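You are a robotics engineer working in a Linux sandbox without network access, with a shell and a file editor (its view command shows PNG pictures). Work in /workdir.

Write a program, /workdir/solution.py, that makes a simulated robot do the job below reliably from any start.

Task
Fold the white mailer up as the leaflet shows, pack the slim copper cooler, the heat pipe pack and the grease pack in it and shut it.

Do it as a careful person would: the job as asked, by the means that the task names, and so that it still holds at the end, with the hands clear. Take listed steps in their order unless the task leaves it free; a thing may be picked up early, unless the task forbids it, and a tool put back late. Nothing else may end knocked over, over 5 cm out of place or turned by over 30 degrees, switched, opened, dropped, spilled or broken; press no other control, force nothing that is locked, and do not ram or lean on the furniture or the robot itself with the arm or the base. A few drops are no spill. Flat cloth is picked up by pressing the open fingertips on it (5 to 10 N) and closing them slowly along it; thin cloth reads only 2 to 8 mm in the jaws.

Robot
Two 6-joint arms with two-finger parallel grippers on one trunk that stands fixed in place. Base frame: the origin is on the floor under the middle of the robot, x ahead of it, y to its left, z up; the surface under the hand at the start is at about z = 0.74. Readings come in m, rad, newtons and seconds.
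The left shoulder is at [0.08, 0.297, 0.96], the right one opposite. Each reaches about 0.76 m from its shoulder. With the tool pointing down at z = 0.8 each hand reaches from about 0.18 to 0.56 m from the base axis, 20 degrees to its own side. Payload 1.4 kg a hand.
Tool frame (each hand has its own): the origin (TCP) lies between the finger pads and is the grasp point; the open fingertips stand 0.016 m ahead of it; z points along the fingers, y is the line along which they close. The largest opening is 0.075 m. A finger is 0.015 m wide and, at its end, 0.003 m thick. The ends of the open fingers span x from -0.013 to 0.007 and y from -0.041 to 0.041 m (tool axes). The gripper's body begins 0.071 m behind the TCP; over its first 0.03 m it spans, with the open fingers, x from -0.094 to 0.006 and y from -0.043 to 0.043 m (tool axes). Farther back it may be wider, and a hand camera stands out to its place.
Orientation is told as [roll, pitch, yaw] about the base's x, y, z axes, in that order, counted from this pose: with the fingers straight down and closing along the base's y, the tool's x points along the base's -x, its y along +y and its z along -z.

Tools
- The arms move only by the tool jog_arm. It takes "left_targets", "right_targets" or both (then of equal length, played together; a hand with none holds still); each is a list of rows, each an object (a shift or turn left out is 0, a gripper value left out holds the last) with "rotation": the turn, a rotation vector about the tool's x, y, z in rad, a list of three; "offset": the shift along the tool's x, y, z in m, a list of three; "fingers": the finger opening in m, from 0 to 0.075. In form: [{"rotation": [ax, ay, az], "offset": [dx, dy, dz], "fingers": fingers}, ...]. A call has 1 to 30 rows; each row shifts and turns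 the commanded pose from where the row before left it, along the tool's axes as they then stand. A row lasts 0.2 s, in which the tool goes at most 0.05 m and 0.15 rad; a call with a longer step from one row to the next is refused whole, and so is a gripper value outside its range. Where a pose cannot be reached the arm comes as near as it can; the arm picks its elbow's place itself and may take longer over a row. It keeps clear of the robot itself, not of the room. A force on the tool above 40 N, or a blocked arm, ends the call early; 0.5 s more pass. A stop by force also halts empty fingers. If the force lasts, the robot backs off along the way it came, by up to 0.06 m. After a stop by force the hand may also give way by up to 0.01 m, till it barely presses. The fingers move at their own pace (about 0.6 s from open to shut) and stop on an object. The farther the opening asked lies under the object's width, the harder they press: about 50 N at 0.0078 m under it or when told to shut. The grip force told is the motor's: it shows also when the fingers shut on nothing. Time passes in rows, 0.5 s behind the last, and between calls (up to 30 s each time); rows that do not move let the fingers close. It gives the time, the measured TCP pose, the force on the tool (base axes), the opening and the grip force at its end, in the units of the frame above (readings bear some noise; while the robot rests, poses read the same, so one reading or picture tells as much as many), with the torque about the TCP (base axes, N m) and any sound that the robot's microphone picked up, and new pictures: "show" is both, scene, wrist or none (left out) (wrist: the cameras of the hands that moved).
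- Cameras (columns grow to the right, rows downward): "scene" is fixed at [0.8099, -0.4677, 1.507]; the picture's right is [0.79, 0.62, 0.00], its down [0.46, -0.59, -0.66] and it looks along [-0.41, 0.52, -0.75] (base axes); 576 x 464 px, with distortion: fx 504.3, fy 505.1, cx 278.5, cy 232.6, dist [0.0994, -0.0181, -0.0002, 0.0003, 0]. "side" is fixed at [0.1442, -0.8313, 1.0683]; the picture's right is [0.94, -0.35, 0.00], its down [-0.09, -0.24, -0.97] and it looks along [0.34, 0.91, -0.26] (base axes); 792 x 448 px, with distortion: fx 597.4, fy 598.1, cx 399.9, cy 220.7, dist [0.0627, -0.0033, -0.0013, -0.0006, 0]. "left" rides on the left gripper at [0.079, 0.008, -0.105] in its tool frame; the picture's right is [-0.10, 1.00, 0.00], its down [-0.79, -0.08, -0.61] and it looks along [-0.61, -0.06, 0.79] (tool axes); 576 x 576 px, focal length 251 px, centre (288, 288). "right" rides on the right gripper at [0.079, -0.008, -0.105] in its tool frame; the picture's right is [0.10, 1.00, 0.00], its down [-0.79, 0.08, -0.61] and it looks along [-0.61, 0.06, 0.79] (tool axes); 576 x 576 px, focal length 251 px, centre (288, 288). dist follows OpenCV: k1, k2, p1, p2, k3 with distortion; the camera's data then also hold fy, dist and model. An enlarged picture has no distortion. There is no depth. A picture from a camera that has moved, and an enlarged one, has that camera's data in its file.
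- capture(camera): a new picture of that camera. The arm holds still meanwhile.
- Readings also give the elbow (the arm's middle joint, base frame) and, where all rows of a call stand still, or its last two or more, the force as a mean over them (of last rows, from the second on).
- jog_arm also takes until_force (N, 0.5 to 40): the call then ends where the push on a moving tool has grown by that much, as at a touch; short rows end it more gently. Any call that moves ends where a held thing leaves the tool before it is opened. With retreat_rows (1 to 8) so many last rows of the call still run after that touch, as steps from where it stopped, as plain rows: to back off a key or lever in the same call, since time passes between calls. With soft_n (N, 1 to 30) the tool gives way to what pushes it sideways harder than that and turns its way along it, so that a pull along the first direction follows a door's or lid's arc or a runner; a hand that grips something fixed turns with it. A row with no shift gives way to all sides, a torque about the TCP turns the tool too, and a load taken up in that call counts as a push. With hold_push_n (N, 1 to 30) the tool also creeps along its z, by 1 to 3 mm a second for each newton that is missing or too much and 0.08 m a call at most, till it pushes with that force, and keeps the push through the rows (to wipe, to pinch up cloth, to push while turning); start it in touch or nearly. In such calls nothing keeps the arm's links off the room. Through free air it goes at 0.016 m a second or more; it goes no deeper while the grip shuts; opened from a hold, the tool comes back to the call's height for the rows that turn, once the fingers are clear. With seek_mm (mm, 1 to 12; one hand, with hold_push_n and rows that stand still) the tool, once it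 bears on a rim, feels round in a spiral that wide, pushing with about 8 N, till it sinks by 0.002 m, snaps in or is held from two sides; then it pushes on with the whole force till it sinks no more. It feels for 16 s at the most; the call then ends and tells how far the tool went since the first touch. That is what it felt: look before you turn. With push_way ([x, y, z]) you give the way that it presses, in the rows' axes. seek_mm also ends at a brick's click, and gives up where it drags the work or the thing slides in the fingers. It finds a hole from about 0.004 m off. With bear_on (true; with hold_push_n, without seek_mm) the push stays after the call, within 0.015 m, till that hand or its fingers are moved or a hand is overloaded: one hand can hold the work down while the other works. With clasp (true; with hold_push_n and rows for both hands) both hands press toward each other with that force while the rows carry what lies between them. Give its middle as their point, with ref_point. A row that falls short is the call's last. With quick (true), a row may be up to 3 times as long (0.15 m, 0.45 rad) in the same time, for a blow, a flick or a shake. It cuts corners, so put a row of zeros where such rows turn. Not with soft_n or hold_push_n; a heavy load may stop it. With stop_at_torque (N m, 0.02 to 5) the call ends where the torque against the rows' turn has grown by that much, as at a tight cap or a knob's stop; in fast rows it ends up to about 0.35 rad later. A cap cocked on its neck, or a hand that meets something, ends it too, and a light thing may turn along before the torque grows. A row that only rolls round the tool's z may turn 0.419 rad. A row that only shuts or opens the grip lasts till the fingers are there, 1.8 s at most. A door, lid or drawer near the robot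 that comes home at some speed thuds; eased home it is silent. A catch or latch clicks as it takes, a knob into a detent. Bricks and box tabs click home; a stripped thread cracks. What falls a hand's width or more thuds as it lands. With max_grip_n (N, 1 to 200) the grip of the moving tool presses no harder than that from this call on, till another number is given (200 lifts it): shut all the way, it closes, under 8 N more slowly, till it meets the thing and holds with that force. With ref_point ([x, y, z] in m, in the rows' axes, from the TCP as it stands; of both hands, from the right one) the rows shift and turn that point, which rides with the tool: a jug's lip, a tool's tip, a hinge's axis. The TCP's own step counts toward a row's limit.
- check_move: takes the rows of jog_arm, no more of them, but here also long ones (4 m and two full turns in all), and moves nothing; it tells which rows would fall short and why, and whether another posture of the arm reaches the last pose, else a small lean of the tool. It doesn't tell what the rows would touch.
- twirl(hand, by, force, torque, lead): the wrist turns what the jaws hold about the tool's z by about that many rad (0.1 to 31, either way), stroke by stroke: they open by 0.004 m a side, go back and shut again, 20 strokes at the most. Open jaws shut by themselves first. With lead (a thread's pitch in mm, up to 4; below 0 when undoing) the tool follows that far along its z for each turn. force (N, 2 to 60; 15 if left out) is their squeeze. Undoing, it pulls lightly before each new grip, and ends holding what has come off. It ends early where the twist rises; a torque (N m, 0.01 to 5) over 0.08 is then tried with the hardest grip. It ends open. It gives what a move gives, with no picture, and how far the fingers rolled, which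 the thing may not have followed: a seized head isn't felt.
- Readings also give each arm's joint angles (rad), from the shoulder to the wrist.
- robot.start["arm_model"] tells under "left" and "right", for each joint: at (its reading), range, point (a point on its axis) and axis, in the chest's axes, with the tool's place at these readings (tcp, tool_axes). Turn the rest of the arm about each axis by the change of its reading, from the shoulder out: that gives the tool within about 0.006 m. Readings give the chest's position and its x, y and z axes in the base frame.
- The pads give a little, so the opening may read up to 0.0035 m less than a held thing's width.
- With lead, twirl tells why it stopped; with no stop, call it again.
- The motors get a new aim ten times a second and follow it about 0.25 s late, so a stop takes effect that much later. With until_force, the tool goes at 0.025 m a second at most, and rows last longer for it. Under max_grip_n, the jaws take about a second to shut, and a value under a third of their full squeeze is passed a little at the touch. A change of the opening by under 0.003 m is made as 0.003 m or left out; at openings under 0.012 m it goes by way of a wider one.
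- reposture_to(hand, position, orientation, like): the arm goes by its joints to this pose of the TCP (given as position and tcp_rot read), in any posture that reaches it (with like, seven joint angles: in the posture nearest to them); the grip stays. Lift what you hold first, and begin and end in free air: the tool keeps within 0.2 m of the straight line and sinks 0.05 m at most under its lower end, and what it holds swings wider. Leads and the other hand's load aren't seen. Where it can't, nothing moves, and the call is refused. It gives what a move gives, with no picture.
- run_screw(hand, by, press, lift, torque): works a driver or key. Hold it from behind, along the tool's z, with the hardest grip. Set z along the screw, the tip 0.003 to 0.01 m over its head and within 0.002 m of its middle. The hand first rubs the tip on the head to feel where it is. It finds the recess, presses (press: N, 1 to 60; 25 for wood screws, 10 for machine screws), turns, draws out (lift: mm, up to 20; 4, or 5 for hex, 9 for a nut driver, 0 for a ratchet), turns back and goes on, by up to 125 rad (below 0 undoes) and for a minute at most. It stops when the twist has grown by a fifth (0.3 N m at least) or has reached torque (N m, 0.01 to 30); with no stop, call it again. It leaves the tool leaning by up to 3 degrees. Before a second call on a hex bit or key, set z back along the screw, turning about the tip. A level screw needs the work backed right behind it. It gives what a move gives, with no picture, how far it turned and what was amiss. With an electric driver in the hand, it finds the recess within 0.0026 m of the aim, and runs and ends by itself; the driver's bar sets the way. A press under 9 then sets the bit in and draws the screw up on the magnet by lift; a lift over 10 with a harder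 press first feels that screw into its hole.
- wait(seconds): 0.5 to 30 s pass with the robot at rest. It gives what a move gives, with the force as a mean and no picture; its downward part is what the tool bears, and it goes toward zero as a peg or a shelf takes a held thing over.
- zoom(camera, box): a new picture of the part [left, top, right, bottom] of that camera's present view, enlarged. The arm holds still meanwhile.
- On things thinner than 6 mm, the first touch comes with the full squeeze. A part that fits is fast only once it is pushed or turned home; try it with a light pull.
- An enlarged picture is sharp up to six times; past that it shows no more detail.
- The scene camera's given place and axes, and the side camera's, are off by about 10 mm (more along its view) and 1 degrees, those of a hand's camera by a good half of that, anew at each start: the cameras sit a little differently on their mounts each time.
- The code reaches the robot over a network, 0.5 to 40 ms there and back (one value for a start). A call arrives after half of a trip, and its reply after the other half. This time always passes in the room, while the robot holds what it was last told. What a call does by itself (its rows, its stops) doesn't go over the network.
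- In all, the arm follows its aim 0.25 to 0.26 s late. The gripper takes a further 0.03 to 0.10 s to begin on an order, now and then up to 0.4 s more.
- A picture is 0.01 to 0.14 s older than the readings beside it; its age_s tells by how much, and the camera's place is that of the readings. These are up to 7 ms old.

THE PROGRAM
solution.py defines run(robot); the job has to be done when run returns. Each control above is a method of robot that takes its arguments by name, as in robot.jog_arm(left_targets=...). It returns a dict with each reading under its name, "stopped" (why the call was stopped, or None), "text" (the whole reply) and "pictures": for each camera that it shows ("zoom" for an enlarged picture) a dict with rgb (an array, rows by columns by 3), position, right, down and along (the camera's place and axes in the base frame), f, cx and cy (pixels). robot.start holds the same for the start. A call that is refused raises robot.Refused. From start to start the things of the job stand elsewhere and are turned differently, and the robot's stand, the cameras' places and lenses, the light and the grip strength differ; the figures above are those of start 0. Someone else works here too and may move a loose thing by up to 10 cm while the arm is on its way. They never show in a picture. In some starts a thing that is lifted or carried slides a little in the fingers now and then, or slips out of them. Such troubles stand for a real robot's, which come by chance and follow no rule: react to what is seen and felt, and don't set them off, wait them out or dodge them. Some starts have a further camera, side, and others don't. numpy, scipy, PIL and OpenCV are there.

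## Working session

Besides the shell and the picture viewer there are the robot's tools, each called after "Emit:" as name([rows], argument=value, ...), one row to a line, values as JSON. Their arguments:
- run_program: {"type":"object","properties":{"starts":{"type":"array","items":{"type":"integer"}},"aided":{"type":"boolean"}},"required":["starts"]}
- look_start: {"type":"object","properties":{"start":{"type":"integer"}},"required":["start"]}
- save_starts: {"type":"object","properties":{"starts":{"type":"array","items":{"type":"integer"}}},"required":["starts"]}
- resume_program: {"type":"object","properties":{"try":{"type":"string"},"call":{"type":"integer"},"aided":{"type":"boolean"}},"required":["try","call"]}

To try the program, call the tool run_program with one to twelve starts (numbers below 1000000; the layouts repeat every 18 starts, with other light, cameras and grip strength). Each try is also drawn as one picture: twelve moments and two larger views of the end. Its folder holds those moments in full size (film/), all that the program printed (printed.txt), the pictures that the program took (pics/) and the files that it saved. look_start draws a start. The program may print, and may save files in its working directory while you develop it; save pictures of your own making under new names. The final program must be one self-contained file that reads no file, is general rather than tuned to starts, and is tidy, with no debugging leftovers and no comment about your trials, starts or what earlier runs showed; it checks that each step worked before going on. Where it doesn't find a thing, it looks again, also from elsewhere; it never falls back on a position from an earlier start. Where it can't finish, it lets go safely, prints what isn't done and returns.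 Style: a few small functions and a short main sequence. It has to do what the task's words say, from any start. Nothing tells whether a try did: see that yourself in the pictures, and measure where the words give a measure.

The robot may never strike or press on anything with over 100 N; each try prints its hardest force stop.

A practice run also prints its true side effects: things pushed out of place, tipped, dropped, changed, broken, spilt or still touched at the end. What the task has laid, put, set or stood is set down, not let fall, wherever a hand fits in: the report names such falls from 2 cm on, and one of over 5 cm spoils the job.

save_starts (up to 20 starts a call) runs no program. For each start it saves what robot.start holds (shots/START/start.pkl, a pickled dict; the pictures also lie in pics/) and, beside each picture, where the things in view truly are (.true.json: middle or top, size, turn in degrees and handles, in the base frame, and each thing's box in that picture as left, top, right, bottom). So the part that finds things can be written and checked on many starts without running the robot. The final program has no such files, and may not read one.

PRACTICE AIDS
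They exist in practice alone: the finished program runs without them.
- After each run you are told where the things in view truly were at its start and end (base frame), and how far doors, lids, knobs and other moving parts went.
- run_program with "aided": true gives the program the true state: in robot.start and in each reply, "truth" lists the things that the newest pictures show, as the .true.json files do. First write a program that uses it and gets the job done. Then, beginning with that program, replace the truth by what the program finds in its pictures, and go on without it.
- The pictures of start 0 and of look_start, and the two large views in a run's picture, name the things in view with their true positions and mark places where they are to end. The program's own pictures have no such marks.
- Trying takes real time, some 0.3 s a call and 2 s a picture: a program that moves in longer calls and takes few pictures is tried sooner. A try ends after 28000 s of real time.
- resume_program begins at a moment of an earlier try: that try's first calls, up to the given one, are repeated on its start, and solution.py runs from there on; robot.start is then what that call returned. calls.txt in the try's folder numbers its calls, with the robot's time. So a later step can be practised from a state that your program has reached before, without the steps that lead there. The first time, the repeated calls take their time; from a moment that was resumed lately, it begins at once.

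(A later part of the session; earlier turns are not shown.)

View /workdir/pics/m.png

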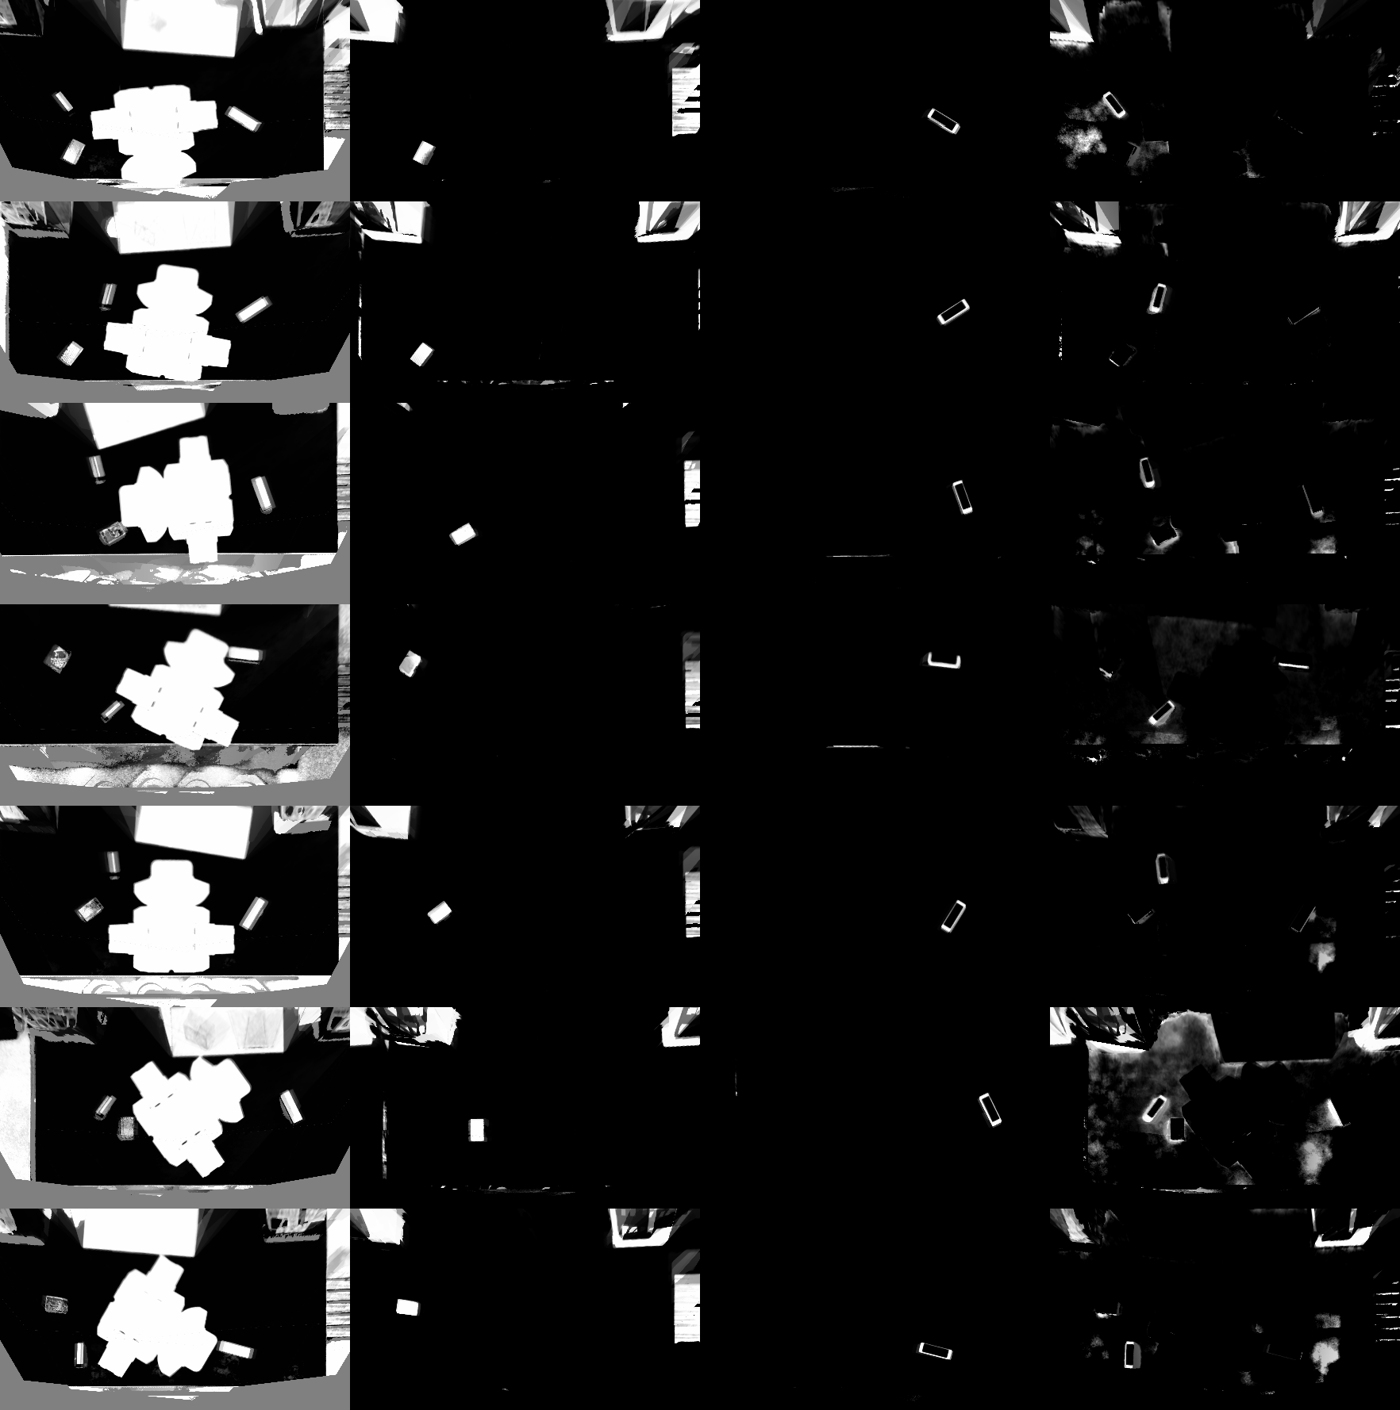

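```bash
cd /workdir; ls; ls dev; wc -l dev/*.py; cat dev/core.py
```

```text
dev
pics
runs
shots
solution.py
start0
__pycache__
an_cal.py
an_cal2.py
an_cal3.py
blank.py
cal.pkl
cal4.pkl
cal4.py
core.py
ctl.py
devh.py
fk.py
geo.py
gshape.py
house.py
items.pkl
items.py
kin.py
lib0.py
marks
mont.py
o.sh
poses.pkl
pre.txt
pre2.txt
rect.py
see.py
show.sh
steps.py
stiff.py
survey0.py
t_cal.py
t_cmp.py
t_it.py
t_it2.py
t_prep.py
t_tip.py
top.py
top2.py
   20 dev/an_cal.py
   40 dev/an_cal2.py
   39 dev/an_cal3.py
   45 dev/blank.py
   31 dev/cal4.py
  189 dev/core.py
  119 dev/ctl.py
  121 dev/devh.py
    4 dev/fk.py
   35 dev/geo.py
   17 dev/gshape.py
   20 dev/house.py
   25 dev/items.py
   31 dev/kin.py
   52 dev/lib0.py
   11 dev/mont.py
   16 dev/rect.py
  133 dev/see.py
  207 dev/steps.py
   10 dev/stiff.py
    4 dev/survey0.py
   39 dev/t_cal.py
   12 dev/t_cmp.py
   11 dev/t_it.py
   13 dev/t_it2.py
    5 dev/t_prep.py
   10 dev/t_tip.py
   15 dev/top.py
   21 dev/top2.py
 1295 total
import numpy as np, cv2
from collections import namedtuple
from scipy.spatial.transform import Rotation
TABLE=740.0
UP=np.array([0,0,1.])
def unit(v):
    v=np.array(v,float); return v/np.linalg.norm(v)
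def turn(v):
    return cv2.Rodrigues(np.array(v,float))[0]
def turn_of(R):
    return Rotation.from_matrix(R).as_rotvec()
def sin(a): return np.sin(np.radians(a))
def cos(a): return np.cos(np.radians(a))

# ---------------------------------------------------------------- mailer
Panel=namedtuple('Panel','parent hinge out outline')
def make_panels():
    whole=lambda half:half+[(-x,y) for x,y in half[::-1] if x]
    ear=[(90,59.5),(139,59.5),(142.7,63),(142.7,105.7),(117.5,119.7),(90,122)]
    panels={'base':Panel(None,(0,0),(0,1),whole([(93.3,-56.5),(93.3,56.5)])),
        'front':Panel('base',(0,-56.5),(0,-1),whole([(90.5,-56.5),(90.5,-124),(10.5,-124),(9.1,-118.7),(5.3,-114.9),(0,-113.5)])),
        'back':Panel('base',(0,56.5),(0,1),whole([(90.5,56.5),(90.5,124.5)])),
        'lid':Panel('back',(0,124.5),(0,1),whole([(82.7,124.5),(82.7,234)])),
        'flap':Panel('lid',(0,234),(0,1),whole([(77.7,234),(77.7,274),(75,284.5),(67.3,292.3),(56.7,295.3)]))}
    for s in(1,-1):
        for name,parent,x,outline in(('front ear','front',90,[(x,-y) for x,y in ear]),('back ear','back',90,ear),
            ('outer','base',93.3,[(93.3,-57.8),(161.3,-57.8),(161.3,57.8),(93.3,57.8)]),
            ('top',('outer',s),161.3,[(161.3,-53.7),(168.2,-53.5),(168.2,53.5),(161.3,53.7)]),
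            ('inner',('top',s),168.2,[(168.2,-53.5),(234.5,-50.5),(234.5,-40),(238,-38),(238,-21),(234.5,-19),(234.5,19),(238,21),(238,38),(234.5,40),(234.5,50.5),(168.2,53.5)]),
            ('wing','lid',82,[(82,125.5),(91,128),(101,133),(111.5,141),(124,153),(141,173),(141,206.5),(82.7,227)])):
            panels[name,s]=Panel(parent,(s*x,0),(s,0),[(s*u,v) for u,v in outline])
    return panels
PANELS=make_panels()
def panel_frames(angles):
    frames={'base':(np.eye(3),np.zeros(3))}
    for name,p in PANELS.items():
        if p.parent:
            R,t=frames[p.parent]; h=np.r_[p.hinge,1.5]; Q=turn(np.radians(angles[name])*np.array([p.out[1],-p.out[0],0]))
            frames[name]=R@Q,t+R@(h-Q@h)
    return frames

# ---------------------------------------------------------------- arms
JOINTS=[0,1,3,4,5,6]
PLAY=np.radians([0.35,1.3,0.9,1.2,1.1,1.0])
STIFFNESS=np.array([80,70,70,23,16.5,20])*1e3
Pose=namedtuple('Pose','point axes grip finger force',defaults=(0,0,np.zeros(3)))
def axes(wrist,camera):
    z=-unit(wrist); x=unit(np.array(camera,float)-z*(z@camera)); return np.stack([x,np.cross(z,x),z],1)
def tip_of(pose):
    return np.array([1,pose.finger,16.])
class Arm:
    def __init__(s,name,start):
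        m=start['arm_model'][name]; chest=np.array([0,0,0.96]); s.name=name
        s.at=np.array(m['at'])[JOINTS]; s.limits=np.array(m['range'])[JOINTS]+np.radians([[3,-3]]*3+[[7,-7],[5,-5],[4,-4]])
        s.points=(np.array(m['point'])[JOINTS]+chest)*1e3; s.axes=np.array([unit(a) for a in np.array(m['axis'])[JOINTS]])
        s.tcp=(np.array(m['tcp'])+chest)*1e3; s.tool=Rotation.from_matrix(np.array(m['tool_axes']).T).as_matrix()
        s.error=np.zeros(17); s.read(start); s.rebase(); s.grip=s.width
        c=start['pictures'][name]; p,R=s.chain(s.q)[:2]
        s.mount=R.T@(np.array(c['position'])*1e3-p),Rotation.from_matrix(R.T@np.stack([c['right'],c['down'],c['along']],1)).as_matrix()
    def camera(s):
        return s.mount[0]+s.error[11:14],s.mount[1]@turn(s.error[14:17])
    def read(s,r):
        s.q=np.array(r[s.name+'_joint angles'])[JOINTS]; s.width=r[s.name+'_grip_width']*1e3
        s.force=np.array(r[s.name+'_ft_force']); s.moment=np.array(r[s.name+'_moment']); s.squeeze=r[s.name+'_finger_force']
    def rebase(s):
        s.aim=s.q.copy(); s.goal=s.q.copy(); s.side=np.zeros(6); s.bend=np.zeros(6); s.push=np.zeros(3)
    def chain(s,q):
        R=np.eye(3); t=np.zeros(3); P=[]; A=[]
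        for p,a,d in zip(s.points,s.axes,q-s.at):
            P.append(R@p+t); A.append(R@a); Q=turn(a*d); t=t+R@(p-Q@p); R=R@Q
        return R@s.tcp+t,R@s.tool,np.array(P),np.array(A)
    def true(s,q=None,e=None):
        q=s.q if q is None else q; e=s.error if e is None else e
        p,R,P,A=s.chain(q); sag=7.5e-5*(A*np.cross(p+R@[-44,0,-90]-P,-UP)).sum(1)*[0,0,0,1,1,0]
        p,R=s.chain(q+e[:6]+sag)[:2]; B=turn([e[9],e[10],0])
        return B@(p-s.points[0])+s.points[0]+e[6:9],B@R
    def solve(s,p,R,q):
        for _ in range(40):
            pp,RR=s.true(q); e=np.r_[p-pp,150*turn_of(R@RR.T)]
            if e@e<0.002: break
            _,_,P,A=s.chain(q); J=np.vstack([np.cross(A,pp-P).T,150*A.T])
            dq=J.T@np.linalg.solve(J@J.T+20*np.eye(6),e)
            q=np.clip(q+dq*min(1,0.4/abs(dq).max()),*s.limits.T)
        return q,np.linalg.norm(e)
    def levers(s,q,tip):
        p,R,P,A=s.chain(q); return np.cross(A,p+R@tip-P)
    def posture(s,p,R):
        d=p-200*R[:,2]-s.points[0]; best=None
        for roll in(0,1.5,-1.5):
            q,miss=s.solve(p,R,np.array([np.arctan2(d[1],d[0]),0.24,1.4,1.0,1.57,roll]))
            if best is None or miss<best[1]: best=q,miss
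            if miss<0.5: break
        return best
    def rows(s,path):
        """Rows that lead the joints through the path, each aimed past its dead band."""
        rows=[]; p0,R0=s.chain(s.aim)[:2]
        for q,bend,grip in path:
            s.side=np.clip(s.side+(q+bend-s.goal-s.bend)/0.003,-1,1); s.goal,s.bend=q,bend; s.aim=q+bend+PLAY*s.side
            p,R=s.chain(s.aim)[:2]; rows.append((R0.T@(p-p0)/1e3,turn_of(R0.T@R),grip)); p0,R0=p,R
        return rows
    def correction(s):
        error=s.goal-s.q; lead=s.aim-s.q; p0,R0=s.chain(s.aim)[:2]
        s.aim=np.where(abs(error)<0.0015,s.q+0.7*lead,np.where(error*lead>0,s.aim+error,s.goal+0.85*PLAY*np.sign(error)))
        p,R=s.chain(s.aim)[:2]
        return [(R0.T@(p-p0)/1e3,turn_of(R0.T@R),None)]

class Trouble(Exception): pass

class Hands:
    """Moves the two arms (keys 1: right, -1: left) through poses given in the mailer's frame, in mm."""
    def __init__(s,robot,start):
        s.robot=robot; s.arm={1:Arm('right',start),-1:Arm('left',start)}; s.place=np.zeros(3)
    def frame(s):
        return turn([0,0,s.place[2]]),np.r_[s.place[:2],TABLE]
    def tip(s,h,finger=0):
        M,o=s.frame(); p,R=s.arm[h].true(); return M.T@(p+R@[1,finger,16]-o)
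    def take(s,reply):
        for a in s.arm.values(): a.read(reply)
        s.reply=reply; return reply
    def send(s,rows,**options):
        parts=[max(1,*[int(np.ceil(max(np.linalg.norm(o)/0.048,np.linalg.norm(r)/0.145))) for o,r,_ in step]) for step in zip(*rows.values())]
        calls={}
        for h,steps in rows.items():
            out=calls[s.arm[h].name+'_targets']=[]
            for (o,r,grip),n in zip(steps,parts):
                for i in range(n):
                    out.append({'offset':(turn(r*i/n).T@o/n).tolist(),'rotation':(r/n).tolist()})
                    if grip is not None and grip!=s.arm[h].grip: out[-1]['fingers']=grip/1e3; s.arm[h].grip=grip
        for i in range(0,sum(parts),30):
            chunk={k:v[i:i+30] for k,v in calls.items()}
            text=s.robot.check_move(**chunk)['text']
            if 'every row' not in text: raise Trouble(text[:200])
            if s.take(s.robot.jog_arm(**chunk,**options))['stopped']:
                print('   STOPPED',s.reply['stopped'])
                for h in rows: s.arm[h].rebase()
                return False
        return True
    def play(s,paths,settle,**options):
        n=max(map(len,paths.values()))+1
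        done=s.send({h:s.arm[h].rows(path+path[-1:]*(n-len(path))) for h,path in paths.items()},**options)
        for _ in range(settle):
            if done and any(np.linalg.norm(s.arm[h].true()[0]-s.arm[h].true(s.arm[h].goal)[0])>0.8 for h in paths):
                s.send({h:s.arm[h].correction() for h in paths})
        return done
    def target(s,pose):
        M,o=s.frame(); R=M@pose.axes; return o+M@np.array(pose.point,float)-R@tip_of(pose),R
    def line(s,h,poses,step):
        a=s.arm[h]; q=a.goal; p0,R0=a.true(q); path=[]
        for pose in poses:
            p1,R1=s.target(pose); tip=tip_of(pose); f0,a.push=a.push,s.frame()[0]@pose.force
            t0,t1=p0+R0@tip,p1+R1@tip; d=turn_of(R0.T@R1)
            n=max(1,int(np.ceil(max(np.linalg.norm(t1-t0)/step,np.linalg.norm(a.push-f0)/6,np.linalg.norm(d)/min(0.12,step/150)))))
            for i in range(1,n+1):
                R=R0@turn(d*i/n); q,miss=a.solve(t0+(t1-t0)*i/n-R@tip,R,q)
                path.append((q,a.levers(q,tip)@(f0+(a.push-f0)*i/n)/STIFFNESS,pose.grip))
            if miss>1: print('   UNREACHABLE',h,np.round(pose.point),round(miss,1),np.degrees(q).round())
            p0,R0=p1,R1
        return path
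    def move(s,poses,step=20,settle=0,**options):
        """Straight lines of the fingertip; poses maps each moving hand to a list."""
        return s.play({h:s.line(h,p,step) for h,p in poses.items()},settle,**options)
    def swing(s,poses,settle=0):
        """Free-air travel, linear in the joints."""
        paths={}
        for h,stops in poses.items():
            a=s.arm[h]; q0=a.goal; paths[h]=[]
            for pose in stops:
                q1,miss=a.posture(*s.target(pose))
                if miss>1: print('   UNREACHABLE',h,np.round(pose.point),round(miss,1),np.degrees(q1).round())
                (p0,R0),(p1,R1)=a.true(q0),a.true(q1)
                n=1+int(max(np.linalg.norm(p1-p0)/38,np.linalg.norm(turn_of(R0.T@R1))/0.125,abs(q1-q0).max()/0.13))
                paths[h]+=[(q0+(q1-q0)*i/n,np.zeros(6),pose.grip) for i in range(1,n+1)]; q0=q1; a.push=np.zeros(3)
        return s.play(paths,settle)
    def lacking(s,h,pose):
        """The further force that would bring the fingertip to its place."""
        a=s.arm[h]; J=a.levers(a.q,tip_of(pose))@s.frame()[0]; miss=pose.point-s.tip(h,pose.finger)
        if pose.force[2]<-PRESS: miss[2]=0
        force=np.linalg.solve(J.T@(J/STIFFNESS[:,None])+1.5*np.eye(3),miss)
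        if pose.force[2]<-PRESS: force[2]=0
        return force
    def track(s,stages,step=10,gain=0.9,after=None):
        """Moves through stages of poses under load, making up for what the soft joints give."""
        extra={h:np.zeros(3) for h in(1,-1)}
        for stage in stages:
            s.move({h:[p._replace(force=p.force+extra[h]) for p in poses] for h,poses in stage.items()},step)
            for h,poses in stage.items(): extra[h]=np.clip(extra[h]+gain*s.lacking(h,poses[-1]),-8,8)
            if after: after(extra)
        return extra
PRESS=7.9
```

```bash
cd /workdir; cat dev/see.py
```

```text
from core import *
NAMES=list(PANELS)
def panel_map():
    ids=np.full((440,490),-1,np.int32)
    for i,p in enumerate(PANELS.values()): cv2.fillPoly(ids,[np.round(np.array(p.outline)+[245,135]).astype(np.int32)],i)
    return ids
def edge_points():
    out=[]
    for i,p in enumerate(PANELS.values()):
        for a,b in zip(np.array(p.outline),np.roll(p.outline,-1,0)):
            n=int(np.linalg.norm(b-a)/7)
            out+=[[i,*(a+(b-a)*(k+.5)/n),0,*unit(b-a),0] for k in range(n)]
    out=np.array(out); return out[:,0].astype(int),out[:,1:4],out[:,4:]
PANEL_MAP=panel_map(); EDGE_PANEL,EDGE_POINT,EDGE_WAY=edge_points()
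def sample(image,uv):
    uv=uv.astype('f4'); shape=uv.shape[:-1]; uv=uv.reshape(len(uv),-1,2)
    return cv2.remap(image,uv,None,cv2.INTER_LINEAR).reshape(shape+image.shape[2:])
class Mailer:
    def __init__(s): s.place=np.array([0,0,-np.pi/2]); s.angles=np.zeros(len(NAMES))
    def __getitem__(s,n): return s.angles[NAMES.index(n)]
    def __setitem__(s,n,a): s.angles[NAMES.index(n)]=a
    def frame(s): return turn([0,0,s.place[2]]),np.r_[s.place[:2],TABLE]
    def panels(s):
        M,o=s.frame(); R,t=zip(*panel_frames(s).values()); return M@np.array(R),np.array(t)@M.T+o
    def hit(s,eye,rays):
        """Which of the rays from the eye meet a panel."""
        met=np.zeros(rays.shape[:-1],bool)
        for i,(R,t) in enumerate(zip(*s.panels())):
            e,d=(eye-t)@R,rays@R; k=(3*(e[2]>1.5)-e[2])/(d[...,2]+1e-12)
            u,v=[np.clip(e[j]+k*d[...,j]+o,0,n).astype(int) for j,o,n in((0,245.5,489),(1,135.5,439))]
            met|=(k>0)&(PANEL_MAP[v,u]==i)
        return met
class View:
    def __init__(s,arm,picture):
        s.arm,s.q,s.slip=arm,arm.q,np.zeros(6); s.f=picture['f']; s.centre=np.array([picture['cx'],picture['cy']])-.5
        s.rgb=cv2.GaussianBlur(picture['rgb'].astype('f4'),(0,0),.6); s.pale=s.rgb.min(2)
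        log=np.log(cv2.GaussianBlur(s.rgb,(0,0),.8)+4); hue=log[...,[0,2]]-log[...,1:2]; green=-hue.mean(2); lit=s.rgb.max(2)>55
        mat=lit&(green>.07); mat=np.median(hue[mat],0) if mat.mean()>.02 else np.array([-.25,-.1]); level=s.level=-mat.mean()
        s.card=(np.clip((.012+.42*level-green)/(.2*level),-1,1)*lit).astype('f4'); s.hue=(hue-mat).astype('f4')
        s.open=np.ones(lit.shape,'f4'); s.open[235:]=cv2.erode((cv2.blur(s.rgb.max(2),(5,5))>75).astype('f4'),np.ones((5,5)))[235:]; s.open[400:]=0
    def pose(s):
        p,R=s.arm.true(s.q); c,C=s.arm.camera(); return p+R@c+s.slip[:3],R@C@turn(s.slip[3:])
    def pixels(s,points,pose=None):
        eye,C=pose or s.pose(); d=(points-eye)@C; return s.centre+s.f*d[...,:2]/np.maximum(d[...,2:],1e-3)
    def rays(s,uv):
        eye,C=s.pose(); return eye,np.concatenate([(uv-s.centre)/s.f,np.ones(uv.shape[:-1]+(1,))],-1)@C.T
    def outline(s,mailer,reach):
        """Pairs the model's silhouette with card-to-mat edges within reach; gives the function for what is left between them."""
        R,t=[a[EDGE_PANEL] for a in mailer.panels()]; flat=EDGE_POINT+3*UP*(np.einsum('ni,ni->n',s.pose()[0]-t,R[:,:,2])>1.5)[:,None]
        P=np.einsum('nij,nj->ni',R,flat)+t; uv=s.pixels(P); n=(s.pixels(P+np.einsum('nij,nj->ni',R,EDGE_WAY))-uv)[:,::-1]*[1,-1]
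        n/=np.linalg.norm(n,axis=1)[:,None]+1e-9
        far=reach/2+5; met=mailer.hit(*s.rays(uv[:,None]+np.array([-far,-3,3,far])[:,None]*n[:,None])); n[met[:,2]]*=-1
        free=(met[:,1]&~met[:,2]&~met[:,3])|(met[:,2]&~met[:,1]&~met[:,0])
        free&=(abs(uv-s.centre)<s.centre-5).all(1)
        steps=np.arange(-reach-3,reach+3.1,.5); line=uv[:,None]+steps[:,None]*n[:,None]; pale,card=sample(s.pale,line),sample(s.card,line)
        drop=pale[:,4:-8]-pale[:,8:-4]; score=drop*(card[:,:-12]>0)*(card[:,12:]<0); i=np.arange(len(uv)); k=np.clip(score.argmax(1),1,drop.shape[1]-2)
        a,b,c=drop[i,k-1],drop[i,k],drop[i,k+1]; off=steps[k+6]+.5*np.clip(.5*(a-c)/np.minimum(a-2*b+c,-1e-6),-1,1)
        ok=free&(score[i,k]>12); seen,n,flat,ids=(uv+off[:,None]*n)[ok],n[ok],flat[ok],EDGE_PANEL[ok]
        s.debug=uv[free],seen,ids
        def miss():
            R,t=mailer.panels(); return ((s.pixels(np.einsum('nij,nj->ni',R[ids],flat)+t[ids])-seen)*n).sum(1)
        return miss
def descend(terms,free):
    """One robust Gauss-Newton step. terms: (misses, their scale, arrays they depend on); free: (array, expected, spread)."""
    knobs=[(a,i,mean[i],spread[i]) for a,mean,spread in free for i in np.flatnonzero(spread)]
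    H=np.eye(len(knobs)); g=np.array([(a[i]-mean)/spread for a,i,mean,spread in knobs])
    for miss,scale,limit,arrays in terms:
        r=miss(); J=np.zeros((len(r),len(knobs)))
        for j,(a,i,_,spread) in enumerate(knobs):
            if any(a is b for b in arrays): a[i]+=spread*1e-4; J[:,j]=(miss()-r)*1e4; a[i]-=spread*1e-4
        w=1/(1+(r/limit)**2)**2/scale**2; H+=J.T*w@J; g+=J.T*w@r
    for (a,i,_,spread),d in zip(knobs,np.linalg.solve(H,g)): a[i]-=d*spread
    return H,knobs
ERROR_SPREAD=np.r_[np.radians([1,1,1,4,2,2]),15,15,15,.01,.01,8,8,8,.02,.02,.02]
SLIP_SPREAD=np.r_[[.7]*3,[.003]*3]
def fit(mailer,views,reaches,spread=np.zeros(len(NAMES)),tips={}):
    free=[(mailer.place,mailer.place.copy(),[30,30,.2]),(mailer.angles,mailer.angles.copy(),spread)]
    free+=[(a.error,np.zeros(17),ERROR_SPREAD) for a in tips]+[(v.slip,np.zeros(6),SLIP_SPREAD) for v in views]
    for reach in reaches:
        terms=[(v.outline(mailer,reach),max(1,reach/3),max(1.5,reach/2),[mailer.place,mailer.angles,v.arm.error,v.slip]) for v in views]
        for _ in range(2): H=descend(terms+[(miss,.2,30,[a.error]) for a,miss in tips.items()],free)
    return [t[0]() for t in terms],H
TIPS=np.array([[5.5,-39,15.5],[5.5,39,15.5]])
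def fingertips(views):
    """Finds the open fingertips, which stay put from picture to picture; gives the function for their miss in pixels."""
    v=views[0]; still=np.percentile([w.rgb.mean(2) for w in views],90,axis=0).astype('f4'); found=[]
    for u in v.pixels(TIPS,v.arm.mount).astype(int)-40:
        big=cv2.resize(still[u[1]:u[1]+90,u[0]:u[0]+80],None,fx=8,fy=8,interpolation=cv2.INTER_CUBIC)
        _,blobs,stats,_=cv2.connectedComponentsWithStats((big<(np.median(big[:320])+np.percentile(big,2))/2).astype('u1'))
        rows,cols=np.nonzero(blobs==1+stats[1:,4].argmax()); top=rows.min()
        found.append(u+np.array([cols[rows<top+12].mean()+.5,top])/8-.5)
    return lambda:(v.pixels(TIPS,v.arm.camera())-found).ravel()
CELL=4
GRID=np.stack(np.meshgrid(np.arange(0,900,CELL),np.arange(-660,660,CELL),[TABLE],indexing='ij'),-1)[:,:,0].astype(float)
def search(mailer,views,turns):
    """Coarse search of the whole table for the mailer's present shape, turned by each of the angles."""
    n=78; span=np.arange(-n,n+1)*CELL; M,o=mailer.frame(); near=o+np.stack(np.meshgrid(span,span,[0],indexing='ij'),-1)[:,:,0]; pairs=[]; best=(-1e9,)
    for v in views:
        eye=v.pose()[0]; inside=mailer.hit(eye,near-eye).astype('f4'); ring=cv2.dilate(inside,np.ones((15,15)))-inside
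        pairs.append((sample(v.card,v.pixels(GRID)),inside/inside.sum()-ring/ring.sum()))
    for a in turns:
        spin=cv2.getRotationMatrix2D((n,n),a,1)
        score=sum(cv2.filter2D(seen,-1,cv2.warpAffine(shape,spin,shape.shape),borderType=cv2.BORDER_CONSTANT) for seen,shape in pairs)
        best=max(best,(score.max(),a,*GRID[np.unravel_index(score.argmax(),score.shape)][:2]))
    mailer.place[:]=best[2],best[3],mailer.place[2]+np.radians(best[1]); return best[0]/len(views)

def grid(centre,half,cell,z):
    return np.stack(np.meshgrid(*[c+np.arange(-n,n+cell/2,cell) for c,n in zip(centre,half)],[TABLE+z],indexing='ij'),-1)[:,:,0]
def from_above(views,feature,points,depth=0):
    """A feature of the pictures, laid on level points and averaged over the views that show each; near and steep ones count most."""
    total=weight=0
    for v in views:
        image=feature(v); d=v.pose()[0]-points; uv=v.pixels(points); w=sample(v.open,uv)*(d[...,2]/(d*d).sum(-1)*300)**3
        total=total+w*np.minimum(sample(image,uv),sample(image,v.pixels(points-depth*UP))); weight=weight+w
    return (total/(weight+1e-4)).astype('f4')
Item=namedtuple('Item','name size label tint')
ITEMS=[Item('slim copper cooler',(80,50),None,lambda r,b:(r-b-.35)/.35),Item('heat pipe pack',(120,36),(96,29),lambda r,b:(b-.22)/.2),Item('grease pack',(100,28),(76,22),lambda r,b:(-r-b-.15)/.2)]
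def oblong(size,angle,cell):
    u=np.arange(-70,70+cell/2,cell); x,y=np.meshgrid(u,u,indexing='ij'); a,b=x*cos(angle)+y*sin(angle),y*cos(angle)-x*sin(angle)
    return (np.clip((size[0]/2-abs(a))/cell+.5,0,1)*np.clip((size[1]/2-abs(b))/cell+.5,0,1)).astype('f4')
def find_item(item,views,centre=(470,0),half=(250,600)):
    """Score, middle (base frame) and direction of the oblong whose inside and border best have the item's colours."""
    tint=lambda v:np.clip(item.tint(v.hue[...,0],v.hue[...,1]),0,1); pale=lambda v:np.maximum(v.card,0); angles=range(0,180,10)
    for cell in(3.5,1):
        points=grid(centre,np.add(half,70),cell,16); best=(-1,)
        if item.label: inside,border,sizes=from_above(views,lambda v:pale(v)*(1-tint(v)),points),from_above(views,tint,points),(item.label,item.size)
        else: inside=from_above(views,lambda v:np.maximum(tint(v),.5*pale(v)),points-2*UP,13); border=1-inside; sizes=item.size,np.add(item.size,16)
        for a in angles:
            core,whole=[oblong(size,a,cell) for size in sizes]
            score=cv2.matchTemplate(inside,core/core.sum(),cv2.TM_CCORR)*cv2.matchTemplate(border,(whole-core)/(whole-core).sum(),cv2.TM_CCORR)
            i,j=np.add(np.unravel_index(score.argmax(),score.shape),len(core)//2); best=max(best,(score.max(),a,*points[i,j,:2]))
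        centre,half,angles=best[2:],(7,7),best[1]+np.arange(-9,10,1.5)
    return best[0],np.array([*centre,TABLE]),best[1]
```

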